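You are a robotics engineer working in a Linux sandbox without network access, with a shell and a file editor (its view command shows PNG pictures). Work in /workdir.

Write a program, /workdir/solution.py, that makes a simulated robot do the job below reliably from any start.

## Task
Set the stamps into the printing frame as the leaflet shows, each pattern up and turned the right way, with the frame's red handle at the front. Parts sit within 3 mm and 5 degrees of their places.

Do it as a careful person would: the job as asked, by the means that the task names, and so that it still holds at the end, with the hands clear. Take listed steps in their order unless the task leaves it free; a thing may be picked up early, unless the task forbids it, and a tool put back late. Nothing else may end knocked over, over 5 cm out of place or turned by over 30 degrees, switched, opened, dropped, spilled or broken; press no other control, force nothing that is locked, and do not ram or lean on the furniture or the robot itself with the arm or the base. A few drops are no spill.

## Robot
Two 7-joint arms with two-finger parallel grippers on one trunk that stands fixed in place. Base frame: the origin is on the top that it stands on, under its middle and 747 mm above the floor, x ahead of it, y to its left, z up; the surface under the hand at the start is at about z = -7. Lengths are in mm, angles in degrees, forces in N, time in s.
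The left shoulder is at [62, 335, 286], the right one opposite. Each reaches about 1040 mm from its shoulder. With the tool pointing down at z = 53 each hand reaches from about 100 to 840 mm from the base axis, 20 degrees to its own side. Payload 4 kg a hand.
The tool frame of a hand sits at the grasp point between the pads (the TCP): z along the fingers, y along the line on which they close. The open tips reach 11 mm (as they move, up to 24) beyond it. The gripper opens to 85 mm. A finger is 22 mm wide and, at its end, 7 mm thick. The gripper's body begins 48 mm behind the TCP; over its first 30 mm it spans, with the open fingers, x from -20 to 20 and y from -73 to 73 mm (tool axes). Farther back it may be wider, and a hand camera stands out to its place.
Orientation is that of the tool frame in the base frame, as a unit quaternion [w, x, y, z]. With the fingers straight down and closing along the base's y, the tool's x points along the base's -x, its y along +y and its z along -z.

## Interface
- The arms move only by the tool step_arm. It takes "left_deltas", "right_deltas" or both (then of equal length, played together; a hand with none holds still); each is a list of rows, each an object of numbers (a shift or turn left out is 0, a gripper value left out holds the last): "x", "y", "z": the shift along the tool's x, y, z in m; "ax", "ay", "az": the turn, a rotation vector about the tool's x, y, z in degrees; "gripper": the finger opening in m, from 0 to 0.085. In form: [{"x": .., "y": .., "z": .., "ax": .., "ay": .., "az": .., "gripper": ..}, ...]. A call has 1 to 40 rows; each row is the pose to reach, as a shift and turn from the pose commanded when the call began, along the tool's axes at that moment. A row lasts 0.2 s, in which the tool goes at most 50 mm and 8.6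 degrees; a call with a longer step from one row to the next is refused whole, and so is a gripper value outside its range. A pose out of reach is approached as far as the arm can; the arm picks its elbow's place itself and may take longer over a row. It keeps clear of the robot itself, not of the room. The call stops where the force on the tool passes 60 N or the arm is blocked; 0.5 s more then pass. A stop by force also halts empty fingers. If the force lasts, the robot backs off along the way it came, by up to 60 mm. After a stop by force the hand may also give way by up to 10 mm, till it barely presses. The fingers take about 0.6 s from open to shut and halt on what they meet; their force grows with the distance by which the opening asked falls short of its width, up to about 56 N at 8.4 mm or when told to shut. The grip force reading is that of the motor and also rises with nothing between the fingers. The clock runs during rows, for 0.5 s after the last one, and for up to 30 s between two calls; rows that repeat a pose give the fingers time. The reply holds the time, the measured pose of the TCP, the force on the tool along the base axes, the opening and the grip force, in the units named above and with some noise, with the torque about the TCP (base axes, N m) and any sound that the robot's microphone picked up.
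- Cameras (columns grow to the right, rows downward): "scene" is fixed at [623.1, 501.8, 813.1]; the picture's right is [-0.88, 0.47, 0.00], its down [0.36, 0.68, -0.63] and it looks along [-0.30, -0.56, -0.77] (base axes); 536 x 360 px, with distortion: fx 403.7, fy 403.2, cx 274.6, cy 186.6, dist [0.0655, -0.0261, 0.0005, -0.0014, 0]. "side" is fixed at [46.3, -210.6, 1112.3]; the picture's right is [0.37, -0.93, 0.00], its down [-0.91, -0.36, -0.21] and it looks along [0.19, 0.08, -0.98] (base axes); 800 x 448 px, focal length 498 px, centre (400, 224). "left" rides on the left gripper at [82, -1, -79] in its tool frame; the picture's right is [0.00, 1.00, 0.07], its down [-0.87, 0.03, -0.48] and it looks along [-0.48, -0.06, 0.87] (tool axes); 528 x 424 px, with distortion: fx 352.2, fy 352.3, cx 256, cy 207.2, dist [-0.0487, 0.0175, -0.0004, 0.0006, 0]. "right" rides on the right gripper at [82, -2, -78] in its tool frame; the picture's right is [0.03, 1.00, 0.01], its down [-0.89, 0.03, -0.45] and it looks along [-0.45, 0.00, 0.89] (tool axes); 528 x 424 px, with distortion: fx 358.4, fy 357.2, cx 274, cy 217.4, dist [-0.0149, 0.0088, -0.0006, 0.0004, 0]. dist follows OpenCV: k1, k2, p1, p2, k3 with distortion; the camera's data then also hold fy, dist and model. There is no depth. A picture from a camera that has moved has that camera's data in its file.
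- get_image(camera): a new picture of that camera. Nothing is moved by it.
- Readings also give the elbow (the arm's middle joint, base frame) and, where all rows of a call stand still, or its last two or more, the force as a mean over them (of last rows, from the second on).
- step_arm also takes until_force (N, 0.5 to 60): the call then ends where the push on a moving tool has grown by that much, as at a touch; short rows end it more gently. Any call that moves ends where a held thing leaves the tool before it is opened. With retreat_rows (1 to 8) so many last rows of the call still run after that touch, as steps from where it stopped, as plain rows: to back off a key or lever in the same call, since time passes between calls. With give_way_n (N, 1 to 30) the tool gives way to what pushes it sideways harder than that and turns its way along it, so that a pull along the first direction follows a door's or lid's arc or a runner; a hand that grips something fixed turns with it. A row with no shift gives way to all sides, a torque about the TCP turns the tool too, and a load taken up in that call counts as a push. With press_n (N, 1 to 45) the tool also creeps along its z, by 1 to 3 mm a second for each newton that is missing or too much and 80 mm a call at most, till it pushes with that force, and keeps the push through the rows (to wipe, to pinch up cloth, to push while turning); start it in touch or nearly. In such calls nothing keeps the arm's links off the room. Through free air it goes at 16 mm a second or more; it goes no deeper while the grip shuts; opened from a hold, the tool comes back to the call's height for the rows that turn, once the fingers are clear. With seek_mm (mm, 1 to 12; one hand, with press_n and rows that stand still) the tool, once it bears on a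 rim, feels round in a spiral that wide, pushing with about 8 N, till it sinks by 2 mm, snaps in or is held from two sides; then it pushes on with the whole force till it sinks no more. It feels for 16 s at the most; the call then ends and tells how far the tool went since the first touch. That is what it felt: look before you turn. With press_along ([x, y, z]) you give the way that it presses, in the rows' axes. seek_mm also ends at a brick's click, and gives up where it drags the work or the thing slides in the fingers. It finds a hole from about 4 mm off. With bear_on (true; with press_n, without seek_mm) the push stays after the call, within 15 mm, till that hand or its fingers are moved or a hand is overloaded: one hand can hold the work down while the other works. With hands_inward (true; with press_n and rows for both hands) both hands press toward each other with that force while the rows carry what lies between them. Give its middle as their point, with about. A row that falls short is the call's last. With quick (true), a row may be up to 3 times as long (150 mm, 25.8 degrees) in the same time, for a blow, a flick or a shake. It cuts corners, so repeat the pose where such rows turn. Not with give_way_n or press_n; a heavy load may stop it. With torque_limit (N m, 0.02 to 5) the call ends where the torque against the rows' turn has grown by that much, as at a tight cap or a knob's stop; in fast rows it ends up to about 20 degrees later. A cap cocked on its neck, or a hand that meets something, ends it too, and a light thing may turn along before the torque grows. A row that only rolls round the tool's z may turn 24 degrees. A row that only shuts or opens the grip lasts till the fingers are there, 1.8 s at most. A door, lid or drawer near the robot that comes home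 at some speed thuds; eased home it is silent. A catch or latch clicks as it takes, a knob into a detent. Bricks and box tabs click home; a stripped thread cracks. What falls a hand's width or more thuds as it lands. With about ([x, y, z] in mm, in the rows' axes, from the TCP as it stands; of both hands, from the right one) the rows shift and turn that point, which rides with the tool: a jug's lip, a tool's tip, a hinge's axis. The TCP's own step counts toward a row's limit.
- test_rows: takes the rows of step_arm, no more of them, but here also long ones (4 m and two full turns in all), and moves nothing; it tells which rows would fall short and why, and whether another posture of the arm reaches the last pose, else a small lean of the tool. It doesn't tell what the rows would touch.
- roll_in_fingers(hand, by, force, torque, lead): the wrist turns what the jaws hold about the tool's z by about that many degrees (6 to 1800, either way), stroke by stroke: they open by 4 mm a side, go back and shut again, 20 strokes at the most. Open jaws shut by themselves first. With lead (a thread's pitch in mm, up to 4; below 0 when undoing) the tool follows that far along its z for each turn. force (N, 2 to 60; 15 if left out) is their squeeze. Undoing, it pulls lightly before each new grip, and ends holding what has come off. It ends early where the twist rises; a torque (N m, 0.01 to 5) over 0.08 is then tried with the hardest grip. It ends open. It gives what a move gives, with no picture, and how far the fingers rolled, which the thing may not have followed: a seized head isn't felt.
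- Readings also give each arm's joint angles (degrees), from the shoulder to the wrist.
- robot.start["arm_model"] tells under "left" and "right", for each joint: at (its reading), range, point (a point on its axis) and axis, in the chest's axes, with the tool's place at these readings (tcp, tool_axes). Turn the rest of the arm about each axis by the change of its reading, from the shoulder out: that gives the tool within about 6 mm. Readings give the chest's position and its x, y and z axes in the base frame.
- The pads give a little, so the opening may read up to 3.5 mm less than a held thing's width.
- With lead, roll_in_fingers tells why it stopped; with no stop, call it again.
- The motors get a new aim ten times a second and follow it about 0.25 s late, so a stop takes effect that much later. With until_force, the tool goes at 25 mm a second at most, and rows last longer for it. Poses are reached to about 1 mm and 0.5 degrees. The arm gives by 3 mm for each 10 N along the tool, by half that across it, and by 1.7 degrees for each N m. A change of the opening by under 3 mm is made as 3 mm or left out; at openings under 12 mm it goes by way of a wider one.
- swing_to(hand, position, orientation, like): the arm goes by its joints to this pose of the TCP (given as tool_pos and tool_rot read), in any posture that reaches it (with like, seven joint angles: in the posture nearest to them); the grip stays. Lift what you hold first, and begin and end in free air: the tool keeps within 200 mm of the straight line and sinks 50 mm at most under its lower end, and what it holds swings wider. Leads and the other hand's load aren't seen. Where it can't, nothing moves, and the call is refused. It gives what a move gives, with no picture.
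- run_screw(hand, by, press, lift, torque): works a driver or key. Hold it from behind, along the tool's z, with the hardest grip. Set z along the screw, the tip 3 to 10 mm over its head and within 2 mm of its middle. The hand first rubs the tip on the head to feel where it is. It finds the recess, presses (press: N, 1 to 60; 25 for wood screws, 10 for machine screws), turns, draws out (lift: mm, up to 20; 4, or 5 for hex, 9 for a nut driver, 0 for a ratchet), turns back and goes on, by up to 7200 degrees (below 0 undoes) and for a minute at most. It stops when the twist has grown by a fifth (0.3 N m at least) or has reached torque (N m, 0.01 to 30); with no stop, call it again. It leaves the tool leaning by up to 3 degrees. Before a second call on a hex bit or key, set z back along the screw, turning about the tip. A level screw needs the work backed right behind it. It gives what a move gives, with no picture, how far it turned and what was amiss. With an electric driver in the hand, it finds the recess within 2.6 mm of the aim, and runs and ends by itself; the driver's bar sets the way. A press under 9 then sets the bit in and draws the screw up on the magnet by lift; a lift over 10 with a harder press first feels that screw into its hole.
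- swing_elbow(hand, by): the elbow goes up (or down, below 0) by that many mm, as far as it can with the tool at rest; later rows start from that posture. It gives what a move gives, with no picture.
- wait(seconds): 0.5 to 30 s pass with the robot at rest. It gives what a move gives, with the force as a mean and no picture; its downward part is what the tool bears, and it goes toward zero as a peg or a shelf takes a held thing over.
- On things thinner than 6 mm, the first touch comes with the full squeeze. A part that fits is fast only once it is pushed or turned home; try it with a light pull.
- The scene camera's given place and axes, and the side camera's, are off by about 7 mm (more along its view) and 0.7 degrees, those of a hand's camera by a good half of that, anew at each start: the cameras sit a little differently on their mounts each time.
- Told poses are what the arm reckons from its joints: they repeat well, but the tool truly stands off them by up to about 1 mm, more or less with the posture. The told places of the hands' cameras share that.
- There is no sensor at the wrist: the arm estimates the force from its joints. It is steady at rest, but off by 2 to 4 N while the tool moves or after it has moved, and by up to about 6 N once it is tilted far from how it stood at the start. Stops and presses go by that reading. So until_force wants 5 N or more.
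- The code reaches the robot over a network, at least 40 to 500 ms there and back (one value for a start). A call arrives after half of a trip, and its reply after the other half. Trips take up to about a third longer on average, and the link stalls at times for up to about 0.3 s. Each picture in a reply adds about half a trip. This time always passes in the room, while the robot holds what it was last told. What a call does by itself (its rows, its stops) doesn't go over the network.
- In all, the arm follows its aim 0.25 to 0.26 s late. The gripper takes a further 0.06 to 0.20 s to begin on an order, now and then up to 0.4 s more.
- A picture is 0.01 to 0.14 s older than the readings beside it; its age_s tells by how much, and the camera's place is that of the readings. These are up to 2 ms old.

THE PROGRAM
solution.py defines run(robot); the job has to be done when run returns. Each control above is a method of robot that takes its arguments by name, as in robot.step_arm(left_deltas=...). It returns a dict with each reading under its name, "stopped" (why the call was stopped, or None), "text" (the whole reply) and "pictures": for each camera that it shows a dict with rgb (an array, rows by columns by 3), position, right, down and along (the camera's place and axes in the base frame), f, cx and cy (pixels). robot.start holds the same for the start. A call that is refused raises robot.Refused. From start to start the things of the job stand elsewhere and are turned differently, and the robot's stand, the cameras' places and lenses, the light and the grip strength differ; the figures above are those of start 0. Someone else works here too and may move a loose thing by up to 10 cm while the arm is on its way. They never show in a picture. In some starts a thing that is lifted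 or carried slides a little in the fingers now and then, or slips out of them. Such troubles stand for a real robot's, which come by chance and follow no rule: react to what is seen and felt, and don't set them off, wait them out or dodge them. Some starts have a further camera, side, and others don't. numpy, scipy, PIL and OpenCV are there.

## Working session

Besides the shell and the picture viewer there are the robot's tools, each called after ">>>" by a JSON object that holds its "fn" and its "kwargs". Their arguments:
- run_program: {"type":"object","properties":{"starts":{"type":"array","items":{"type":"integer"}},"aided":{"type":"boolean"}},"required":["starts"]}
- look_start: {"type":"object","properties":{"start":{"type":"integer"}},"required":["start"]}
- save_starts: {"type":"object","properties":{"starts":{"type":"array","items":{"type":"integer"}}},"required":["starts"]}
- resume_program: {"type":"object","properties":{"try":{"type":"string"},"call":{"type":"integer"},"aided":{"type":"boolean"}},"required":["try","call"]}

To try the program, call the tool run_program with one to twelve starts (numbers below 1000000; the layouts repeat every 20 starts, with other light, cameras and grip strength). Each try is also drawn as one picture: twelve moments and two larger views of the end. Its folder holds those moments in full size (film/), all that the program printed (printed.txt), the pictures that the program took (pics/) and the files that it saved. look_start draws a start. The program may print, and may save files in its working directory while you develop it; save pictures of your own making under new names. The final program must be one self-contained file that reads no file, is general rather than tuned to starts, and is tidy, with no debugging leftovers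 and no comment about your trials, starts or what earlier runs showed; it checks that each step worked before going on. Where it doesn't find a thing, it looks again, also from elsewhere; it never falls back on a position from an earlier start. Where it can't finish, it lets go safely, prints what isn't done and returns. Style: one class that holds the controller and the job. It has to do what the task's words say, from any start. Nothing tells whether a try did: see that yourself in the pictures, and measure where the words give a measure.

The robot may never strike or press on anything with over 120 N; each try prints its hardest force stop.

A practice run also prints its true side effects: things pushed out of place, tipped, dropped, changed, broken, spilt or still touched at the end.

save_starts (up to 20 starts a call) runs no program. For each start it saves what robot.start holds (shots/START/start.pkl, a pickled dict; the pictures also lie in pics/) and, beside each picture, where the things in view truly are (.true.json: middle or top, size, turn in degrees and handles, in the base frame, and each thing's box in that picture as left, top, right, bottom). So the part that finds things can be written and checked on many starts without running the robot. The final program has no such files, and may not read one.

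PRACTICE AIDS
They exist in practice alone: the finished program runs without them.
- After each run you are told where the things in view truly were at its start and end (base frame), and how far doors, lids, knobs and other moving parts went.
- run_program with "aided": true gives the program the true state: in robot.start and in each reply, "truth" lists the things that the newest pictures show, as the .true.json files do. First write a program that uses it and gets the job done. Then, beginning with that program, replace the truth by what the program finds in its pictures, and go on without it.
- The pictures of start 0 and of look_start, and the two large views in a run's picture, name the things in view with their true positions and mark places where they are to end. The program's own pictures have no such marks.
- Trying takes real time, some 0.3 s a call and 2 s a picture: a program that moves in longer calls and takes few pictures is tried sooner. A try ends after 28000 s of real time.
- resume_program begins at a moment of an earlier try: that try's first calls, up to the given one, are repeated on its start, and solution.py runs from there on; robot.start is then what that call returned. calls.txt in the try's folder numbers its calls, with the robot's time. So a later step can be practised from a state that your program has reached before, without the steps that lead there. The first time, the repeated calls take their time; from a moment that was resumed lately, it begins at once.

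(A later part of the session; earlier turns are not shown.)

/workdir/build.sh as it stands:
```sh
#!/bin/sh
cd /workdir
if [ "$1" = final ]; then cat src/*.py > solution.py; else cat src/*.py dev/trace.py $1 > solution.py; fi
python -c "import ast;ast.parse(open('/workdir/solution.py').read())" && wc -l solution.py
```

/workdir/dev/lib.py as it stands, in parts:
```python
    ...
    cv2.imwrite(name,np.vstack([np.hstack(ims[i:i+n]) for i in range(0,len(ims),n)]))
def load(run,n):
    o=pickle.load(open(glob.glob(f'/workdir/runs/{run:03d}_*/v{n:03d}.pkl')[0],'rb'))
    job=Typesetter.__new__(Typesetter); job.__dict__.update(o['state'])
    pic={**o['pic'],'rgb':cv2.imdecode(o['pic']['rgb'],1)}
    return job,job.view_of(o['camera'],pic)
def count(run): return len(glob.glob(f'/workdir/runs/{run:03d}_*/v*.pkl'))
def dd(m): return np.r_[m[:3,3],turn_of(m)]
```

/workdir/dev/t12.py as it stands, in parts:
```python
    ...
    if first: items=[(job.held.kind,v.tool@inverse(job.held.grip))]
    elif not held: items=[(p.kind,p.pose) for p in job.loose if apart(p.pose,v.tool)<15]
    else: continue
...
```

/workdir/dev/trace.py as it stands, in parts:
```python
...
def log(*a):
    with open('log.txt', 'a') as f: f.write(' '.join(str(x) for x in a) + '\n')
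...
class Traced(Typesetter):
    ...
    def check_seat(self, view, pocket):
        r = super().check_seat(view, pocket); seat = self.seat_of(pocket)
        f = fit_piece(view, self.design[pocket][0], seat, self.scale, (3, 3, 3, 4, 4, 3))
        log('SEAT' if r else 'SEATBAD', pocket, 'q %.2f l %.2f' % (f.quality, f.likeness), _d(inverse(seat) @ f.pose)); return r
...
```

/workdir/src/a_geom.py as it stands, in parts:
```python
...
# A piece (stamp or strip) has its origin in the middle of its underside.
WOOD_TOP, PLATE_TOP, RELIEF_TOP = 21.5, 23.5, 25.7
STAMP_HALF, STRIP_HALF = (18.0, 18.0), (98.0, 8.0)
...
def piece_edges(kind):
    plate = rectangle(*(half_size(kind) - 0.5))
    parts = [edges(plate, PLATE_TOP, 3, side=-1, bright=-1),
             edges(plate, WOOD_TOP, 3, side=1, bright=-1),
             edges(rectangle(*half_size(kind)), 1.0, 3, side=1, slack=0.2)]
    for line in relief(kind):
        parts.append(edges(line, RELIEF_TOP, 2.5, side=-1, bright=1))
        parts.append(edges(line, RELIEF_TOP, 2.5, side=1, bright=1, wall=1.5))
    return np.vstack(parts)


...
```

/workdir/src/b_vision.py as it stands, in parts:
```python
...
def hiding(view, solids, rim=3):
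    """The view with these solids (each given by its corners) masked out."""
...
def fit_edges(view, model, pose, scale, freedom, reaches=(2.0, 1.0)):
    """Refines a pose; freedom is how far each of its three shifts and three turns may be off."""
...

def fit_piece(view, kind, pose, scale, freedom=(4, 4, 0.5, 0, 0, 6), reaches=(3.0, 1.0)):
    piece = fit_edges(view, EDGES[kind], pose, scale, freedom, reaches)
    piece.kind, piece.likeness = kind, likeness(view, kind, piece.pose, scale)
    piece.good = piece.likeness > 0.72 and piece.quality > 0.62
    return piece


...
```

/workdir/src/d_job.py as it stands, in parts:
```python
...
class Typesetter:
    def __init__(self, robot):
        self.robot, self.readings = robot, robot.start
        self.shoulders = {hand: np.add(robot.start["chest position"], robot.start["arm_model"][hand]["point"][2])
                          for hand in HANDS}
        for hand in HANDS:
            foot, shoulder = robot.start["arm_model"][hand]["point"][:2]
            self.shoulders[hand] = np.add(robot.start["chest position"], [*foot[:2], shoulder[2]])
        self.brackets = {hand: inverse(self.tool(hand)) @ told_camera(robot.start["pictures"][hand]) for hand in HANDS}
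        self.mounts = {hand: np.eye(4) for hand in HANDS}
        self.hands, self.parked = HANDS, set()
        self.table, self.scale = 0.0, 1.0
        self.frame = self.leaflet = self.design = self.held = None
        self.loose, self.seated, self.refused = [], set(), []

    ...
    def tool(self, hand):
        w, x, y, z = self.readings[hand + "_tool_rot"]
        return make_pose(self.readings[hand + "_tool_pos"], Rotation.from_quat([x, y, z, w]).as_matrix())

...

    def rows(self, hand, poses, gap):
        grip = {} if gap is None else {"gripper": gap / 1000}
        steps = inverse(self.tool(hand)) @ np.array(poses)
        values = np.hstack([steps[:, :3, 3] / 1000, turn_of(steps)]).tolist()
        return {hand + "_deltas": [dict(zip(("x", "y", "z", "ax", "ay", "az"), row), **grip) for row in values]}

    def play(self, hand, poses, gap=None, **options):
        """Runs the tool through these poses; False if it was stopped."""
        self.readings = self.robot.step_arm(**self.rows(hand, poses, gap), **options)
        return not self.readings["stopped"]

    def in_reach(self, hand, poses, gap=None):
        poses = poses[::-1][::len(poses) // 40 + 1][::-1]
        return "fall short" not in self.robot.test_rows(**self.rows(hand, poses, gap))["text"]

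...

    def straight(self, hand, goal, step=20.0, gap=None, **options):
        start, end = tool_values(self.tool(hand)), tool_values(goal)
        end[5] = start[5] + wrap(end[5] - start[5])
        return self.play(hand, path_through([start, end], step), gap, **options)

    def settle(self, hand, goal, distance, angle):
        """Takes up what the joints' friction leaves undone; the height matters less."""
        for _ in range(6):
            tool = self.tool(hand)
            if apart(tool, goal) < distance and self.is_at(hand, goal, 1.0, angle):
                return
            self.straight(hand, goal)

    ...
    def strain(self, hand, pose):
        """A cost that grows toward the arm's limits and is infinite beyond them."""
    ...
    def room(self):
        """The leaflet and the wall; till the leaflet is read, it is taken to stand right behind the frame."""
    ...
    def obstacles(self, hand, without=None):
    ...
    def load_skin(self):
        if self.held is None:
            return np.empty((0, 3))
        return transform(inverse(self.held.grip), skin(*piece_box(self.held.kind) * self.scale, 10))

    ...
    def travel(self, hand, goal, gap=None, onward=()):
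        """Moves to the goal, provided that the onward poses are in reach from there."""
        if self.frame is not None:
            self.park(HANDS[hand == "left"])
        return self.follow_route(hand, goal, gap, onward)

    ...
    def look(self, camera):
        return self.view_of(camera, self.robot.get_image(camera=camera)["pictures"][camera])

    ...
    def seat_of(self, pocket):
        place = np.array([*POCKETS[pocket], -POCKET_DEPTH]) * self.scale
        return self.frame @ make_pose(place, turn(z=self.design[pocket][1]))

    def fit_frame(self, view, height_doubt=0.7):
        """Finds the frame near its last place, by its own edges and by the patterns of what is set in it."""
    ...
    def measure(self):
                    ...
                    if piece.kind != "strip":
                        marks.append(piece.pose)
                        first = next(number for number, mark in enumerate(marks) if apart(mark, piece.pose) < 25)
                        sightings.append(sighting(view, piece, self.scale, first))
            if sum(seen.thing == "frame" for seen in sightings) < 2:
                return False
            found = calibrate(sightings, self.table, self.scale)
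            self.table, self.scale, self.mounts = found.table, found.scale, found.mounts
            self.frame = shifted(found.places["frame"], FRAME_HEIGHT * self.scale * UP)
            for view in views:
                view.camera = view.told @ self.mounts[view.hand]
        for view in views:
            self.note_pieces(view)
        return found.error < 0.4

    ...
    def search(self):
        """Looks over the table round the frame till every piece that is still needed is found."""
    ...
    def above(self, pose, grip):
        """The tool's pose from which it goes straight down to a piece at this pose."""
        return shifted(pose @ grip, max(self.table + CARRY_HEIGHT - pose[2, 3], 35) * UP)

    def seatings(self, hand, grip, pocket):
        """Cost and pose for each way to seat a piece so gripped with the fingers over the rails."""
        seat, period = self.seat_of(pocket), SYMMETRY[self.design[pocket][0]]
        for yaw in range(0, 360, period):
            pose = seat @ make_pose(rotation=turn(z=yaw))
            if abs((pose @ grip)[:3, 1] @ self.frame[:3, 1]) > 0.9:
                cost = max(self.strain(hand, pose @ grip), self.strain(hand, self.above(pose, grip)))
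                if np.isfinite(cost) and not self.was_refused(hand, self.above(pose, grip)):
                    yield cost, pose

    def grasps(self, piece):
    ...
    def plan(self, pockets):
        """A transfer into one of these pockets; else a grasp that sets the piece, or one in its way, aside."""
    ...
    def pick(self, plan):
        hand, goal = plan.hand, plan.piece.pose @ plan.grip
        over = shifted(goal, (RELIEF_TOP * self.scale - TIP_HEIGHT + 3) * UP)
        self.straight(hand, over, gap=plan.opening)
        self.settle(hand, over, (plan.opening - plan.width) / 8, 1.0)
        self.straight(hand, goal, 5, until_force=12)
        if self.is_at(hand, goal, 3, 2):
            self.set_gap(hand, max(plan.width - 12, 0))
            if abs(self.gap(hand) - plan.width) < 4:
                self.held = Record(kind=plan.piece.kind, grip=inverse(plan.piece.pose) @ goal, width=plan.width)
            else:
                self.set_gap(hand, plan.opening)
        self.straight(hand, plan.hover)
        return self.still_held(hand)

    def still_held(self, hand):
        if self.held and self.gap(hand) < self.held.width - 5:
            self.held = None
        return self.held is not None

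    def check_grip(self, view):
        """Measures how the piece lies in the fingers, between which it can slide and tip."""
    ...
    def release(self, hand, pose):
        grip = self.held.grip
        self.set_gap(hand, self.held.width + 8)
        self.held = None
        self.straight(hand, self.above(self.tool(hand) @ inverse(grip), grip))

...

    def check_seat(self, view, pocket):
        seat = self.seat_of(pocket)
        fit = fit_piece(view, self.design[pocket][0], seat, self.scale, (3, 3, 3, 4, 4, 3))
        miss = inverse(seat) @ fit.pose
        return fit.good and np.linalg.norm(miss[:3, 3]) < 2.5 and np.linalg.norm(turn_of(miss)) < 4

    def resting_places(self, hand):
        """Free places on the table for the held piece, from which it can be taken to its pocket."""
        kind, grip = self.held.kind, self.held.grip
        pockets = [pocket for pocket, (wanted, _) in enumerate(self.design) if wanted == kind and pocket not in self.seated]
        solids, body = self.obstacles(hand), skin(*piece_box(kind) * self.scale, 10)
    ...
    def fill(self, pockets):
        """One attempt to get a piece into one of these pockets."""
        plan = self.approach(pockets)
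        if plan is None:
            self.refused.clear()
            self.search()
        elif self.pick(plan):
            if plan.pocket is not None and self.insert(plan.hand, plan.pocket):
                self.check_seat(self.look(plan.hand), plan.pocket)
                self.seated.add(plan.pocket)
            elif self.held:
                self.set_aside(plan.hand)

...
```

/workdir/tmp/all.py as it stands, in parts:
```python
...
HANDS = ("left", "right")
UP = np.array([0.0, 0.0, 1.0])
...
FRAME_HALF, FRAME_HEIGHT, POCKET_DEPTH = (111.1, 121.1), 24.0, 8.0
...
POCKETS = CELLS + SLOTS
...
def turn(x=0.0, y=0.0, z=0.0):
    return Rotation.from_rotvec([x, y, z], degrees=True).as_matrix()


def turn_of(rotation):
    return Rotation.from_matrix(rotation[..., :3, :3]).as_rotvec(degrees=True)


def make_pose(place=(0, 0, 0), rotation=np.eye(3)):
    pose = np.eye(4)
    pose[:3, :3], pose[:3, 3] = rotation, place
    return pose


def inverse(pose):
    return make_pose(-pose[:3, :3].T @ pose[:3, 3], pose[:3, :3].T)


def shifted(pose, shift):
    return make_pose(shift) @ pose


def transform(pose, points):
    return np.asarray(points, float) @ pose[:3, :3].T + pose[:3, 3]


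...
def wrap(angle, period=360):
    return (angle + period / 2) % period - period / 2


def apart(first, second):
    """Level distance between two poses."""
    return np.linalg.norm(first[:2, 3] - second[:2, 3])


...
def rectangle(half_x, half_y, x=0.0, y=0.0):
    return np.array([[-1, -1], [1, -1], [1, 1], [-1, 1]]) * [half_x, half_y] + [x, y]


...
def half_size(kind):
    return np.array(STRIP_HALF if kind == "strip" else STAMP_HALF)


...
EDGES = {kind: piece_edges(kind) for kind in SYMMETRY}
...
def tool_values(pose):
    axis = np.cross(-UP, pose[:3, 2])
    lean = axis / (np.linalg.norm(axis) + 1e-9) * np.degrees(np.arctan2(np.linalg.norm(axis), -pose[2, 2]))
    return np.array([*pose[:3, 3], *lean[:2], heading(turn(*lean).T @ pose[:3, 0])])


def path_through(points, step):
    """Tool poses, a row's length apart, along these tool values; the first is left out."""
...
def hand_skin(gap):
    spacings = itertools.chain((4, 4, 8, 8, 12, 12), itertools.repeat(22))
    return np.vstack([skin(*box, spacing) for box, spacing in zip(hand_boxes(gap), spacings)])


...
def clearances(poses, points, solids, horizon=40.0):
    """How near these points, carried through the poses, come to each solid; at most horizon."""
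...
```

```bash
cd /workdir && sed -i 's/WOOD_TOP, PLATE_TOP, RELIEF_TOP = 21.5, 23.5, 25.7/WOOD_TOP, PLATE_TOP, RELIEF_TOP = 20.6, 23.35, 25.7/; s/edges(rectangle(\*half_size(kind)), 1.0, 3, side=1, slack=0.2)/edges(rectangle(*half_size(kind)), 1.2, 3, side=1, slack=0.2)/' src/a_geom.py && sed -i 's/for p in job.loose if apart(p.pose,v.tool)<15/for p in find_pieces(v,job.table,job.scale) if apart(p.pose,v.tool)<60/' dev/t12.py && python dev/t12.py 9
```

```text
15 diamond [-1.14 -0.35  0.    0.    0.    0.27] [-0.93 -0.14  0.38  0.52  0.44  0.14]
21 chevron [-0.58 -0.32  0.    0.   -0.    0.16] [-0.61 -0.3  -0.05  0.06  0.09  0.13]
26 chevron [ 0.26 -0.31  0.    0.   -0.    0.09] [ 0.14 -0.38 -0.17 -0.15  0.04  0.11]
29 chevron [ 1.12  0.34  0.   -0.   -0.   -0.03] [ 1.34  0.27 -0.09 -0.21 -0.3  -0.06]
34 chevron [ 0.18  0.33  0.    0.   -0.   -0.03] [ 0.13  0.43  0.23  0.37 -0.36  0.07]
37 bar [-1.36 -0.32 -0.    0.    0.    0.18] [-1.64 -0.27 -0.38  0.15 -0.04  0.18]
42 bar [-0.41 -0.31 -0.    0.    0.    0.2 ] [-0.62 -0.3  -0.38  0.06 -0.04  0.21]
45 dot [-1.02 -0.34  0.    0.    0.    0.08] [-0.82 -0.21  0.04  0.32 -0.01  0.03]
48 cross [-1.58 -0.36 -0.    0.   -0.    0.1 ] [-1.37 -0.16  0.1   0.45 -0.    0.05]
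53 cross [-1.08 -0.31  0.   -0.    0.   -0.01] [-0.98 -0.32  0.13 -0.02  0.34  0.01]
58 bar [-0.61  0.07  0.    0.   -0.    0.21] [-0.33  1.   -0.93  0.3  -0.33  0.05]
63 diamond [-1.07 -0.32  0.    0.    0.    0.02] [-0.93 -0.3   0.19  0.03  0.19 -0.05]
71 bar [-0.4   1.37  0.    0.   -0.    0.13] [-0.27  0.93  0.46  0.15 -0.55 -0.24]
77 chevron [ 0.27 -1.68  0.   -0.    0.    0.03] [ 0.25 -1.5   0.13 -0.28 -0.04  0.18]
83 chevron [ 0.29 -1.17  0.   -0.    0.    0.14] [ 0.1  -1.58 -0.24 -0.42  0.42 -0.05]
89 chevron [ 0.26 -1.2   0.   -0.    0.    0.36] [ 0.05 -1.71 -0.52 -0.09  0.6   0.11]
92 strip [-0.76 -0.29  0.    0.    0.    0.21] [-0.76  0.16  0.12  1.04  0.07  0.19]
96 strip [-1.04 -0.28  0.    0.    0.    0.09] [-1.04 -0.9   0.61 -1.44  0.31  0.08]
102 strip [-0.47 -0.31  0.    0.    0.    0.12] [-0.6  -0.86  0.05 -1.27  0.29  0.12]
held False 1.2 1 True 176 out 0.01 sd 0.16 slope -0.58
held False 20.6 1 True 144 out 0.06 sd 0.13 slope -0.70
held False 23.4 -1 True 168 out -0.05 sd 0.14 slope 1.09
held False 25.7 -1 False 127 out -0.11 sd 0.09 slope 0.05
held False 25.7 -1 True 312 out 0.00 sd 0.08 slope 0.78
held False 25.7 1 False 52 out -0.11 sd 0.08 slope -0.07
held False 25.7 1 True 311 out -0.19 sd 0.37 slope -0.73
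held True 23.4 -1 False 190 out 0.02 sd 0.11 slope 0.08
held True 25.7 -1 False 195 out -0.02 sd 0.03 slope 0.04
held True 25.7 -1 True 16 out 0.04 sd 0.13 slope 0.87
held True 25.7 1 False 3 out -0.05 sd 0.22 slope -0.18
held True 25.7 1 True 16 out -0.22 sd 0.46 slope -0.96
hover False 1.2 1 True 170 out 0.00 sd 0.21 slope -0.38
hover False 20.6 1 True 176 out -0.06 sd 0.11 slope -0.43
hover False 23.4 -1 False 352 out 0.02 sd 0.09 slope 0.11
hover False 23.4 -1 True 176 out -0.03 sd 0.11 slope 0.66
hover False 25.7 -1 False 136 out -0.10 sd 0.10 slope 0.07
hover False 25.7 -1 True 314 out -0.01 sd 0.06 slope 0.47
hover False 25.7 1 False 56 out -0.10 sd 0.07 slope -0.05
hover False 25.7 1 True 310 out -0.14 sd 0.20 slope -0.43
hover True 23.4 -1 False 374 out -0.07 sd 0.12 slope 0.05
hover True 23.4 -1 True 12 out 0.33 sd 0.21 slope 1.16
hover True 25.7 -1 False 206 out -0.01 sd 0.07 slope 0.02
hover True 25.7 -1 True 18 out -0.21 sd 0.14 slope 0.75
hover True 25.7 1 False 42 out 0.05 sd 0.06 slope -0.03
hover True 25.7 1 True 17 out 0.15 sd 0.19 slope -0.72
```

```bash
cd /workdir && cat > dev/ed.py <<'EOF'
import re
class F:
    def __init__(s,p): s.p='/workdir/'+p; s.t=open(s.p).read()
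    def rep(s,a,b):
        assert s.t.count(a)==1,(s.t.count(a),a); s.t=s.t.replace(a,b); return s
    def fn(s,name,new):
        m=re.search(r'^( *)def %s\(.*\n(?:\1 +.*\n|\n(?=\n*\1 ))*'%name,s.t,re.M); assert m,name
        s.t=s.t[:m.start()]+(new.strip('\n')+'\n' if new.strip() else '')+(s.t[m.end():] if new.strip() else s.t[m.end():].lstrip('\n')); return s
    def save(s): open(s.p,'w').write(s.t)
EOF
cd dev && python - <<'EOF'
from ed import F
f=F('src/d_job.py')
f.rep('''        self.shoulders = {hand: np.add(robot.start["chest position"], robot.start["arm_model"][hand]["point"][2])
                          for hand in HANDS}
''','''        self.shoulders = {}
''')
f.fn('rows','''
    def rows(self, hand, poses, gap):
        grip = {} if gap is None else {"gripper": gap / 1000}
        rows, last = [], np.zeros(3)
        for step in inverse(self.tool(hand)) @ np.array(poses):
            short = turn_of(step)
            long = short * (1 - 360 / (np.linalg.norm(short) + 1e-9))
            last = min(short, long, key=lambda way: np.linalg.norm(way - last))
            rows.append(dict(zip(("x", "y", "z", "ax", "ay", "az"), np.r_[step[:3, 3] / 1000, last].tolist()), **grip))
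        return {hand + "_deltas": rows}
''')
f.fn('settle','')
f.rep('''        self.settle(hand, over, (plan.opening - plan.width) / 8, 1.0)
''','''        if apart(self.tool(hand), over) > (plan.opening - plan.width) / 7:
            self.straight(hand, over)
''')
f.fn('insert','''
    def corner_first(self, goal, pocket, signs):
        """Tool poses that dip one corner of the piece into the pocket, lay it against two walls and right it."""
        half = half_size(self.held.kind) * self.scale
        tilts = np.minimum(np.degrees(2.3 / half), 13)
        dip = 1.25 * (half * np.radians(tilts)).min()
        rim = self.frame @ make_pose((*np.multiply(POCKETS[pocket], self.scale) + signs * half, 0))
        from_corner = inverse(shifted(rim, -POCKET_DEPTH * self.scale * UP)) @ goal
        # shift toward the walls (2), height over the rim, share of each tilt (2)
        stages = [(-0.8, -2.6, 17, 1, 1), (-1.5, -2.6, 8, 1, 1), (-2.3, -2.6, 2, 1, 1), (-2.3, -2.6, 2, 1, 1),
                  (-2.3, -2.6, -dip, 1, 1), (-2.3, -2.6, -dip, 1, 1), (0, -1, -dip, 1, 1), (1.7, 0, -dip, 1, 1),
                  (1.7, 0, -dip, 0.5, 1), (1.7, 0, -dip, 0, 1), (1.3, 1.7, -dip, 0, 1), (1.3, 1.7, -dip, 0, 0.6),
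                  (1.3, 1.7, -dip, 0, 0.3), (1, 1.4, -dip - 0.5, 0, 0), (0.6, 0.6, -dip - 1.5, 0, 0)]
        return np.array([rim @ make_pose((*signs * (x, y), z), turn(-signs[1] * tilts[1] * across, signs[0] * tilts[0] * along))
                         @ from_corner for x, y, z, along, across in stages])

    def way_in(self, hand, goal, pocket):
        """Of the four corners, the one that suits the arm and nudges the frame back to where it stood."""
        points, solids = hand_skin(self.held.width), self.obstacles(hand)
        drift = transform(inverse(self.frame), self.home[:3, 3])[:2]
        ways = []
        for signs in rectangle(1, 1):
            poses = self.corner_first(goal, pocket, signs)
            cost = (self.strain(hand, poses[4]) + 100 * (clearances(poses, points, solids).min() < 0)
                    - clearances(poses, points, self.room(), 15).min() - signs @ np.clip(drift, -5, 5))
            ways.append((cost, np.concatenate([self.line_to(hand, poses[0], 20), poses[1:]])))
        return next((poses for _, poses in sorted(ways, key=lambda way: way[0]) if self.in_reach(hand, poses)), None)

    def insert(self, hand, pocket):
        """Seats the held piece; False if it is still in the hand or lost."""
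        for _ in range(4):
            _, seat = min(self.seatings(hand, self.held.grip, pocket), key=lambda way: way[0], default=(0, None))
            if seat is None or not self.travel(hand, self.above(seat, self.held.grip), None, [seat @ self.held.grip]):
                return False
            if not self.still_held(hand):
                return False
            view = self.look(hand)
            self.check_grip(view)
            fit = self.fit_frame(hiding(view, [transform(view.tool, self.load_skin())]))
            if not fit:
                return False
            seat, self.frame = fit.pose @ inverse(self.frame) @ seat, fit.pose
            goal = seat @ self.held.grip
            way = self.way_in(hand, goal, pocket)
            if way is None:
                return False
            if self.play(hand, way, until_force=22):
                self.straight(hand, shifted(self.tool(hand), (goal[2, 3] - 2 - self.tool(hand)[2, 3]) * UP), 2.5,
                              until_force=10)
                if self.tool(hand)[2, 3] < goal[2, 3] + 2.5:
                    self.release(hand, seat)
                    return True
            self.straight(hand, self.above(seat, self.held.grip))
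        return False
''')
f.fn('straight','''
    def line_to(self, hand, goal, step):
        start, end = tool_values(self.tool(hand)), tool_values(goal)
        end[5] = start[5] + wrap(end[5] - start[5])
        return path_through([start, end], step)

    def straight(self, hand, goal, step=20.0, gap=None, **options):
        return self.play(hand, self.line_to(hand, goal, step), gap, **options)
''')
f.rep('''            self.frame = shifted(found.places["frame"], FRAME_HEIGHT * self.scale * UP)''','''            self.frame = self.home = shifted(found.places["frame"], FRAME_HEIGHT * self.scale * UP)''')
f.fn('check_seat','''
    def check_seat(self, view, pocket):
        fit = self.fit_frame(view)
        self.frame = fit.pose if fit else self.frame
        kind, seat = self.design[pocket][0], self.seat_of(pocket)
        fit = fit_piece(view, kind, seat, self.scale, (3, 3, 3, 1 if kind == "strip" else 4, 4, 3), sunk=True)
        self.seatfit = fit
        miss = inverse(seat) @ fit.pose
        return fit.good and np.linalg.norm(miss[:3, 3]) < 2.5 and np.linalg.norm(turn_of(miss)) < 4
''')
f.rep('''                self.check_seat(self.look(plan.hand), plan.pocket)
                self.seated.add(plan.pocket)
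''','''                self.seated.add(plan.pocket)
                self.check_seat(self.look(plan.hand), plan.pocket)
''')
f.rep('''                    yield cost, pose
''','''                    yield cost + 2 * np.linalg.norm((pose @ grip - self.tool(hand))[:3, 0]), pose
''')
f.save()
f=F('src/b_vision.py')
f.rep('''reaches=(3.0, 1.0)):
    piece = fit_edges(view, EDGES[kind], pose, scale, freedom, reaches)''','''sunk=False):
    """Refines a piece's pose; the lower edges of one that is sunk in a pocket don't show."""
    model = EDGES[kind][EDGES[kind][:, 2] > POCKET_DEPTH * sunk]
    piece = fit_edges(view, model, pose, scale, freedom, (3.0, 1.0))''').save()
f=F('dev/trace.py')
f.rep("f = fit_piece(view, self.design[pocket][0], seat, self.scale, (3, 3, 3, 4, 4, 3))","f = self.seatfit").save()
EOF
cd .. && ./build.sh && cat > dev/show.sh <<'EOF'
#!/bin/sh
# usage: show.sh run pattern
grep -nE "$2" /workdir/runs/$(printf %03d $1)_*/log.txt | sed -e 's/ el \[[^]]*\]//' -e "s/{'until_force': \([0-9]*\)}/uf\1/" -e 's/array//g' -e 's/the force on the tool changed.*/touch/' -e 's/(1 is at the shoulder)//' -e 's/hand would fall short//' -e 's/  */ /g' | cut -c1-${3:-190}
EOF
chmod +x dev/show.sh
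```

```text
1331 solution.py
```

>>> {"fn": "run_program", "kwargs": {"starts": [2,3,7,13], "aided": true}}

```text
start 2: the program ran to its end; ended at 63 s after 42 calls; force stops 0; side effects: print block is still touched; picture: runs/010_start2/film.png
truly, at the start (base frame, mm): printing frame middle [505.0, -25.0, 3.0], turned -2.0 degrees; chevron stamp middle [771.0, -6.0, 4.0], turned -103.0 degrees; chevron stamp middle [179.0, -67.0, 4.0], turned -98.0 degrees; diamond stamp middle [345.0, -40.0, 4.0], turned -174.0 degrees; chevron stamp middle [288.0, 24.0, 4.0], turned -127.0 degrees; chevron stamp middle [746.0, -215.0, 4.0], turned -6.0 degrees; cross stamp middle [263.0, -115.0, 4.0], turned 6.0 degrees; bar stamp middle [664.0, -56.0, 4.0], turned -98.0 degrees; dot stamp middle [709.0, -4.0, 4.0], turned -81.0 degrees; bar stamp middle [228.0, 85.0, 4.0], turned 61.0 degrees; cross stamp middle [682.0, -220.0, 4.0], turned 93.0 degrees; bar stamp middle [697.0, -114.0, 4.0], turned -92.0 degrees; chevron stamp middle [298.0, -169.0, 4.0], turned -41.0 degrees; diamond stamp middle [248.0, -45.0, 4.0], turned -4.0 degrees; chevron stamp middle [803.0, -175.0, 4.0], turned -3.0 degrees; bar stamp middle [152.0, 16.0, 4.0], turned -105.0 degrees
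truly, at the end (base frame, mm): printing frame middle [505.0, -25.0, 3.0], turned -2.0 degrees; chevron stamp middle [771.0, -6.0, 4.0], turned -103.0 degrees; chevron stamp middle [179.0, -67.0, 4.0], turned -98.0 degrees; diamond stamp middle [345.0, -40.0, 4.0], turned -174.0 degrees; chevron stamp middle [549.0, 40.0, 60.0], turned 178.0 degrees; chevron stamp middle [746.0, -215.0, 4.0], turned -6.0 degrees; cross stamp middle [263.0, -115.0, 4.0], turned 6.0 degrees; bar stamp middle [664.0, -56.0, 4.0], turned -98.0 degrees; dot stamp middle [709.0, -4.0, 4.0], turned -81.0 degrees; bar stamp middle [228.0, 85.0, 4.0], turned 61.0 degrees; cross stamp middle [682.0, -220.0, 4.0], turned 93.0 degrees; bar stamp middle [697.0, -114.0, 4.0], turned -92.0 degrees; chevron stamp middle [298.0, -169.0, 4.0], turned -41.0 degrees; diamond stamp middle [248.0, -45.0, 4.0], turned -4.0 degrees; chevron stamp middle [803.0, -175.0, 4.0], turned -3.0 degrees; bar stamp middle [152.0, 16.0, 4.0], turned -105.0 degrees
Traceback (most recent call last):
  File "solution.py", line 1328, in run
    try: job.run()
         ~~~~~~~^^
  File "solution.py", line 1257, in run
    self.work()
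    ~~~~~~~~~^^
  File "solution.py", line 1253, in work
    self.fill(set(step) - self.seated)
    ~~~~~~~~~^^^^^^^^^^^^^^^^^^^^^^^^^
  File "solution.py", line 1237, in fill
    if plan.pocket is not None and self.insert(plan.hand, plan.pocket):
                                   ~~~~~~~~~~~^^^^^^^^^^^^^^^^^^^^^^^^
  File "solution.py", line 1319, in insert
    r = super().insert(hand, pocket); log('INSERT' if r else 'INSERTFAIL', pocket, 'held', bool(self.held)); return r
  File "solution.py", line 1174, in insert
    self.check_grip(view)
    ~~~~~~~~~~~~~~~^^^^^^
  File "solution.py", line 1314, in check_grip
    f = fit_piece(view, self.held.kind, view.tool @ inverse(self.held.grip), self.scale, (.01,) * 6, (1.,))
  File "solution.py", line 373, in fit_piece
    model = EDGES[kind][EDGES[kind][:, 2] > POCKET_DEPTH * sunk]
                                            ~~~~~~~~~~~~~^~~~~~
TypeError: can't multiply sequence by non-int of type 'float'

seated 0 sim 63 real 62 pics 12 {'MEASURE': 1, 'LEAFLET': 1, 'SEARCH': 1, 'SEARCHED': 1, 'PICK': 1}

start 3: the program ran to its end; ended at 85 s after 47 calls; force stops 0; side effects: print block is still touched; picture: runs/010_start3/film.png
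truly, at the start (base frame, mm): printing frame middle [254.0, -72.0, 6.0], turned -84.0 degrees; chevron stamp middle [337.0, -354.0, 7.0], turned -168.0 degrees; chevron stamp middle [170.0, 84.0, 7.0], turned -145.0 degrees; diamond stamp middle [150.0, -277.0, 7.0], turned 116.0 degrees; chevron stamp middle [152.0, 265.0, 7.0], turned 145.0 degrees; chevron stamp middle [343.0, -253.0, 7.0], turned -58.0 degrees; cross stamp middle [190.0, 162.0, 7.0], turned -107.0 degrees; bar stamp middle [436.0, -179.0, 7.0], turned -156.0 degrees; dot stamp middle [428.0, 19.0, 7.0], turned -18.0 degrees; bar stamp middle [269.0, 75.0, 7.0], turned -85.0 degrees; cross stamp middle [155.0, -402.0, 7.0], turned 46.0 degrees; bar stamp middle [95.0, 109.0, 7.0], turned -93.0 degrees; chevron stamp middle [278.0, -337.0, 7.0], turned -134.0 degrees; diamond stamp middle [318.0, 111.0, 7.0], turned 132.0 degrees; chevron stamp middle [262.0, -280.0, 7.0], turned 50.0 degrees; bar stamp middle [245.0, 233.0, 7.0], turned -159.0 degrees
truly, at the end (base frame, mm): printing frame middle [254.0, -72.0, 6.0], turned -84.0 degrees; chevron stamp middle [337.0, -354.0, 7.0], turned -168.0 degrees; chevron stamp middle [170.0, 84.0, 7.0], turned -145.0 degrees; diamond stamp middle [150.0, -277.0, 7.0], turned 116.0 degrees; chevron stamp middle [152.0, 265.0, 7.0], turned 145.0 degrees; chevron stamp middle [343.0, -253.0, 7.0], turned -58.0 degrees; cross stamp middle [190.0, 162.0, 7.0], turned -107.0 degrees; bar stamp middle [436.0, -179.0, 7.0], turned -156.0 degrees; dot stamp middle [428.0, 19.0, 7.0], turned -18.0 degrees; bar stamp middle [269.0, 75.0, 7.0], turned -85.0 degrees; cross stamp middle [155.0, -402.0, 7.0], turned 46.0 degrees; bar stamp middle [95.0, 109.0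, 7.0], turned -93.0 degrees; chevron stamp middle [278.0, -337.0, 7.0], turned -134.0 degrees; diamond stamp middle [311.0, -65.0, 61.0], turned 6.0 degrees; chevron stamp middle [262.0, -280.0, 7.0], turned 50.0 degrees; bar stamp middle [245.0, 233.0, 7.0], turned -159.0 degrees
Traceback (most recent call last):
  File "solution.py", line 1328, in run
    try: job.run()
         ~~~~~~~^^
  File "solution.py", line 1257, in run
    self.work()
    ~~~~~~~~~^^
  File "solution.py", line 1253, in work
    self.fill(set(step) - self.seated)
    ~~~~~~~~~^^^^^^^^^^^^^^^^^^^^^^^^^
  File "solution.py", line 1237, in fill
    if plan.pocket is not None and self.insert(plan.hand, plan.pocket):
                                   ~~~~~~~~~~~^^^^^^^^^^^^^^^^^^^^^^^^
  File "solution.py", line 1319, in insert
    r = super().insert(hand, pocket); log('INSERT' if r else 'INSERTFAIL', pocket, 'held', bool(self.held)); return r
  File "solution.py", line 1174, in insert
    self.check_grip(view)
    ~~~~~~~~~~~~~~~^^^^^^
  File "solution.py", line 1314, in check_grip
    f = fit_piece(view, self.held.kind, view.tool @ inverse(self.held.grip), self.scale, (.01,) * 6, (1.,))
  File "solution.py", line 373, in fit_piece
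    model = EDGES[kind][EDGES[kind][:, 2] > POCKET_DEPTH * sunk]
                                            ~~~~~~~~~~~~~^~~~~~
TypeError: can't multiply sequence by non-int of type 'float'

seated 0 sim 84 real 74 pics 11 {'MEASURE': 1, 'LEAFLET': 1, 'SEARCH': 1, 'UNREACH': 2, 'NOROUTE': 2, 'SEARCHED': 1, 'PICK': 1}

start 7: the program ran to its end; ended at 104 s after 53 calls; force stops 0; side effects: print block is still touched; picture: runs/010_start7/film.png
truly, at the start (base frame, mm): printing frame middle [304.0, -7.0, 5.0], turned -88.0 degrees; chevron stamp middle [257.0, 153.0, 6.0], turned -160.0 degrees; chevron stamp middle [133.0, -222.0, 6.0], turned -175.0 degrees; diamond stamp middle [81.0, -167.0, 6.0], turned 81.0 degrees; chevron stamp middle [254.0, 224.0, 6.0], turned -176.0 degrees; chevron stamp middle [329.0, -348.0, 6.0], turned -80.0 degrees; cross stamp middle [318.0, -287.0, 6.0], turned -62.0 degrees; bar stamp middle [130.0, 27.0, 6.0], turned 167.0 degrees; dot stamp middle [318.0, 244.0, 6.0], turned 2.0 degrees; bar stamp middle [58.0, 161.0, 6.0], turned 36.0 degrees; cross stamp middle [288.0, -199.0, 6.0], turned 11.0 degrees; bar stamp middle [358.0, -217.0, 6.0], turned -74.0 degrees; chevron stamp middle [331.0, 159.0, 6.0], turned -95.0 degrees; diamond stamp middle [82.0, 235.0, 6.0], turned -71.0 degrees; chevron stamp middle [519.0, -257.0, 6.0], turned 14.0 degrees; bar stamp middle [140.0, 292.0, 6.0], turned -173.0 degrees
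truly, at the end (base frame, mm): printing frame middle [304.0, -7.0, 5.0], turned -88.0 degrees; chevron stamp middle [257.0, 153.0, 6.0], turned -160.0 degrees; chevron stamp middle [133.0, -222.0, 6.0], turned -175.0 degrees; diamond stamp middle [81.0, -167.0, 6.0], turned 81.0 degrees; chevron stamp middle [254.0, 224.0, 6.0], turned -176.0 degrees; chevron stamp middle [368.0, -46.0, 62.0], turned 92.0 degrees; cross stamp middle [318.0, -287.0, 6.0], turned -62.0 degrees; bar stamp middle [130.0, 27.0, 6.0], turned 167.0 degrees; dot stamp middle [318.0, 244.0, 6.0], turned 2.0 degrees; bar stamp middle [58.0, 161.0, 6.0], turned 36.0 degrees; cross stamp middle [288.0, -199.0, 6.0], turned 11.0 degrees; bar stamp middle [358.0, -217.0, 6.0], turned -74.0 degrees; chevron stamp middle [331.0, 159.0, 6.0], turned -95.0 degrees; diamond stamp middle [82.0, 235.0, 6.0], turned -71.0 degrees; chevron stamp middle [519.0, -257.0, 6.0], turned 14.0 degrees; bar stamp middle [140.0, 292.0, 6.0], turned -173.0 degrees
Traceback (most recent call last):
  File "solution.py", line 1328, in run
    try: job.run()
         ~~~~~~~^^
  File "solution.py", line 1257, in run
    self.work()
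    ~~~~~~~~~^^
  File "solution.py", line 1253, in work
    self.fill(set(step) - self.seated)
    ~~~~~~~~~^^^^^^^^^^^^^^^^^^^^^^^^^
  File "solution.py", line 1237, in fill
    if plan.pocket is not None and self.insert(plan.hand, plan.pocket):
                                   ~~~~~~~~~~~^^^^^^^^^^^^^^^^^^^^^^^^
  File "solution.py", line 1319, in insert
    r = super().insert(hand, pocket); log('INSERT' if r else 'INSERTFAIL', pocket, 'held', bool(self.held)); return r
  File "solution.py", line 1174, in insert
    self.check_grip(view)
    ~~~~~~~~~~~~~~~^^^^^^
  File "solution.py", line 1314, in check_grip
    f = fit_piece(view, self.held.kind, view.tool @ inverse(self.held.grip), self.scale, (.01,) * 6, (1.,))
  File "solution.py", line 373, in fit_piece
    model = EDGES[kind][EDGES[kind][:, 2] > POCKET_DEPTH * sunk]
                                            ~~~~~~~~~~~~~^~~~~~
TypeError: can't multiply sequence by non-int of type 'float'

seated 0 sim 104 real 86 pics 13 {'MEASURE': 1, 'LEAFLET': 1, 'SEARCH': 1, 'SEARCHED': 1, 'PICK': 1}

start 13: the program ran to its end; ended at 196 s after 324 calls; force stops 0; side effects: print block is still touched; picture: runs/010_start13/film.png
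truly, at the start (base frame, mm): printing frame middle [267.0, -71.0, 5.0], turned -79.0 degrees; chevron stamp middle [209.0, 173.0, 6.0], turned -163.0 degrees; chevron stamp middle [88.0, -35.0, 6.0], turned -143.0 degrees; diamond stamp middle [68.0, 114.0, 6.0], turned 89.0 degrees; chevron stamp middle [428.0, -230.0, 6.0], turned 55.0 degrees; chevron stamp middle [143.0, 107.0, 6.0], turned -78.0 degrees; cross stamp middle [228.0, 91.0, 6.0], turned -80.0 degrees; bar stamp middle [146.0, -312.0, 6.0], turned -157.0 degrees; dot stamp middle [300.0, 139.0, 6.0], turned -1.0 degrees; bar stamp middle [303.0, -326.0, 6.0], turned 14.0 degrees; cross stamp middle [434.0, -325.0, 6.0], turned 28.0 degrees; bar stamp middle [282.0, 236.0, 6.0], turned 34.0 degrees; chevron stamp middle [107.0, -206.0, 6.0], turned -61.0 degrees; diamond stamp middle [262.0, -268.0, 6.0], turned 132.0 degrees; chevron stamp middle [187.0, 247.0, 6.0], turned -154.0 degrees; bar stamp middle [323.0, -387.0, 6.0], turned -156.0 degrees
truly, at the end (base frame, mm): printing frame middle [267.0, -71.0, 5.0], turned -79.0 degrees; chevron stamp middle [209.0, 173.0, 6.0], turned -163.0 degrees; chevron stamp middle [88.0, -35.0, 6.0], turned -143.0 degrees; diamond stamp middle [48.0, 190.0, 6.0], turned 89.0 degrees; chevron stamp middle [428.0, -230.0, 6.0], turned 55.0 degrees; chevron stamp middle [143.0, 107.0, 63.0], turned -77.0 degrees; cross stamp middle [228.0, 91.0, 6.0], turned -80.0 degrees; bar stamp middle [146.0, -312.0, 6.0], turned -157.0 degrees; dot stamp middle [300.0, 139.0, 6.0], turned -1.0 degrees; bar stamp middle [303.0, -326.0, 6.0], turned 14.0 degrees; cross stamp middle [434.0, -325.0, 6.0], turned 28.0 degrees; bar stamp middle [282.0, 236.0, 6.0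], turned 34.0 degrees; chevron stamp middle [107.0, -206.0, 6.0], turned -61.0 degrees; diamond stamp middle [262.0, -268.0, 6.0], turned 132.0 degrees; chevron stamp middle [187.0, 247.0, 6.0], turned -154.0 degrees; bar stamp middle [323.0, -387.0, 6.0], turned -156.0 degrees
Stopped: there is no free place to set a piece down
seated 0 sim 156 real 312 pics 16 {'UNREACH': 122, 'MEASURE': 1, 'LEAFLET': 1, 'SEARCH': 1, 'SEARCHED': 1, 'PICK': 3, 'NOROUTE': 30, 'INSERTFAIL': 3, 'ASIDE': 3}
```

```bash
cd /workdir; sed -i 's/, (.01,) \* 6, (1.,))/, (.01,) * 6)/' dev/trace.py; cat > dev/show.sh <<'EOF'
#!/bin/sh
# usage: show.sh run start pattern [width]
grep -nE "$3" /workdir/runs/$(printf %03d $1)_start$2/log.txt | sed -e "s/{'until_force': \([0-9]*\)}/uf\1/" -e 's/array//g' -e 's/the force on the tool changed.*/touch/' -e 's/(1 is at the shoulder)//' -e 's/hand would fall short//' -e 's/: row [0-9, ]*(/ (/' -e 's/  */ /g' | cut -c1-${4:-190}
EOF
sed -i "s/def load(run,n):/def load(run,n):\n    run=RUN(run)/; s/runs\/{run:03d}_\*\/v{n/runs\/{run}\/v{n/; s/runs\/{run:03d}_\*\/v\*/runs\/{RUN(run)}\/v*/" dev/lib.py; cat >> dev/lib.py <<'EOF'
def RUN(r):
    r=str(r).split('.'); return '%03d_start%s'%(int(r[0]),r[1] if len(r)>1 else '*')
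EOF
dev/show.sh 10 13 'plan|UNREACH|NOROUTE|PICK|INSERT|ASIDE|MEAS|LEAF' | awk '!/UNREACH/ || ++c%4==1' | head -40; dev/show.sh 10 2 'play.*left|LEAF';dev/show.sh 10 3 'UNRE|NORO|LEAF'; dev/show.sh 10 7 'UNRE|NORO|LEAF'
```

```text
12: UNREACH right 30 (154.7 -93.8 236.6 | -180.0 tilt 25.0) right (row 16: the arm would meet the robot's body; short by 5.0 mm and 2.0 degrees;
39:MEASURE True -7.708731788031047 1.032021834413896 (273.0 -70.1 17.1 | -78.7 tilt 0.0) [([-2.58, 2.5 , -1.43, -0.25, -0.63, 0. ]), ([-2.17, -0.25, -1.13, -0.12, 0.07, 0.25])]
43:LEAFLET (427.5 22.0 -7.7 | -72.7 tilt 0.0) in frame (-60.2 169.5 -24.8 | 6.0 tilt 0.0) ch0 ch0 di0 ch180 ch180 cr0 ba0 do0 ba0 cr0 ba90 ch90 di0 ch90 ba90 st0 st0
55: plan ('diamond', '(67.9 114.9 -7.7 | -0.4 tilt 0.0)', 'right', 'pocket', 2, 'cost 4', 'spare 16', '(0.0 0.0 32.8 | 0.0 tilt 0.0)') 0.3s
58: plan ('diamond', '(67.6 114.4 -8.0 | -0.4 tilt 0.0)', 'right', 'pocket', 2, 'cost -12', 'spare 16', '(0.0 0.0 32.8 | 0.0 tilt 0.0)') 0.3s
63:PICK diamond
66: UNREACH right 27 (328.9 -59.0 41.6 | -78.7 tilt 0.0) right (row 5: the arm would meet the robot's body; short 
68: NOROUTE right (328.9 -59.0 82.1 | -78.7 tilt 0.0) 3.1s
69:INSERTFAIL 2 held True
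70:ASIDE
76: plan ('diamond', '(112.4 173.2 -7.7 | -0.5 tilt 0.0)', 'right', 'pocket', 2, 'cost -12', 'spare 16', '(0.0 0.0 32.8 | 0.0 tilt 0.0)') 0.4s
79: plan ('diamond', '(113.1 173.2 -8.0 | -0.5 tilt 0.0)', 'right', 'pocket', 2, 'cost -12', 'spare 16', '(0.0 0.0 32.8 | 0.0 tilt 0.0)') 0.4s
84:PICK diamond
87: UNREACH right 30 (328.9 -59.0 41.6 | 101.3 tilt 0.0) right (row 1: the arm would meet 
89: NOROUTE right (328.9 -59.0 82.1 | 101.3 tilt 0.0) 4.2s
90:INSERTFAIL 2 held True
91:ASIDE
97: plan ('chevron', '(143.3 107.6 -8.2 | -77.5 tilt 0.0)', 'right', 'pocket', 3, 'cost 5', 'spare 16', '(0.0 0.0 32.8 | 180.0 tilt 0.0)') 0.4s
100: plan ('chevron', '(143.0 107.4 -8.2 | -77.5 tilt 0.0)', 'right', 'pocket', 0, 'cost -15', 'spare 16', '(0.0 0.0 32.8 | 180.0 tilt 0.0)') 0.4s
105:PICK chevron
108: UNREACH right 15 (312.7 22.4 41.6 | 101.3 tilt 0.0) right (row 2: the arm would meet the robot's body; short by 20.0 mm and 0.0 degrees; another pos
110: NOROUTE right (312.7 22.4 82.1 | 101.3 tilt 0.0) 2.1s
111:INSERTFAIL 0 held True
112:ASIDE
115: UNREACH right 24 (347.5 -238.8 25.1 | 102.7 tilt 0.0) right (row 2: the arm would meet the robot's body; short by 
117: NOROUTE right (347.5 -238.8 82.1 | 102.7 tilt 0.0) 4.3s
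120: UNREACH right 24 (347.5 -238.8 25.1 | 147.7 tilt 0.0) right (row 2: the arm would meet the robot's body; short by 
122: NOROUTE right (347.5 -238.8 82.1 | 147.7 tilt 0.0) 5.1s
125: UNREACH right 24 (347.5 -238.8 25.1 | 57.7 tilt 0.0) right (row 2: the arm would meet the robot's body; short by 
127: NOROUTE right (347.5 -238.8 82.1 | 57.7 tilt 0.0) 3.9s
130: UNREACH right 24 (347.5 -238.8 25.1 | 12.7 tilt 0.0) right (row 2: the arm would meet the robot's body; short by 
132: NOROUTE right (347.5 -238.8 82.1 | 12.7 tilt 0.0) 4.2s
135: UNREACH right 20 (347.5 -238.8 25.1 | -122.3 tilt 0.0) right (row 1: the arm would meet the robot's body; short by 20.0 mm and 0
137: NOROUTE right (347.5 -238.8 82.1 | -122.3 tilt 0.0) 8.0s
140: UNREACH right 27 (347.5 -238.8 25.1 | -32.3 tilt 0.0) right (row 2: the arm would meet the robot's bod
142: NOROUTE right (347.5 -238.8 82.1 | -32.3 tilt 0.0) 5.0s
145: UNREACH right 21 (85.3 -618.9 415.7 | -61.8 tilt 0.0) right (row 1: the arm would meet the robot's body; short by 13.0 mm a
147: NOROUTE right (85.3 -618.9 415.7 | -61.8 tilt 0.0) 8.1s
150: UNREACH right 20 (85.3 -618.9 415.7 | -175.0 tilt 0.0) right (row 1: the arm would meet the robot's body; short by 43.0 mm and 1
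152: NOROUTE right (85.3 -618.9 415.7 | -175.0 tilt 0.0) 10.2s
1: play t=6 left 9 (311.2 184.9 545.7 | -120.0 tilt 0.0) err [-0.25 -0.3 -1.5 -0.18 -0.37 0. ] F [0.4, 0.9, 0.4] gap 85.1 j7 88.8 el [ 75. 335. 706.] 
21:LEAFLET (614.9 132.2 -11.0 | -1.9 tilt 0.0) in frame (105.2 153.8 -25.2 | -0.1 tilt 0.0) ch0 ch0 di0 ch180 ch180 cr0 ba0 do0 ba0 cr0 ba90 ch90 di0 ch90 ba90 st0 st0
23:LEAFLET (477.7 -81.1 -4.0 | -85.0 tilt 0.0) in frame (32.5 216.3 -22.1 | -0.8 tilt 0.0) ch0 ch0 di0 ch180 ch180 cr0 ba0 do0 ba0 cr0 ba90 ch90 di0 ch90 ba90 st0 st0
32: UNREACH right 31 (3.5 194.3 243.2 | 0.0 tilt 28.0) right (row 23: the arm would meet the robot's body; short by 9.0 mm and 0.0 degrees; another posture of the 
33: NOROUTE right (3.5 194.3 243.2 | 0.0 tilt 28.0) 2.6s
34: UNREACH right 29 (6.3 159.8 243.2 | 20.0 tilt 28.0) right (row 25: the arm would meet the other arm; short by 7.0 mm and 0.0 degrees; another posture of the arm reaches the las
35: NOROUTE right (6.3 159.8 243.2 | 20.0 tilt 28.0) 2.8s
42:LEAFLET (476.0 16.6 -7.2 | -81.9 tilt 0.0) in frame (-18.2 167.2 -24.9 | 6.5 tilt 0.0) ch0 ch0 di0 ch180 ch180 cr0 ba0 do0 ba0 cr0 ba90 ch90 di0 ch90 ba90 st0 st0
```

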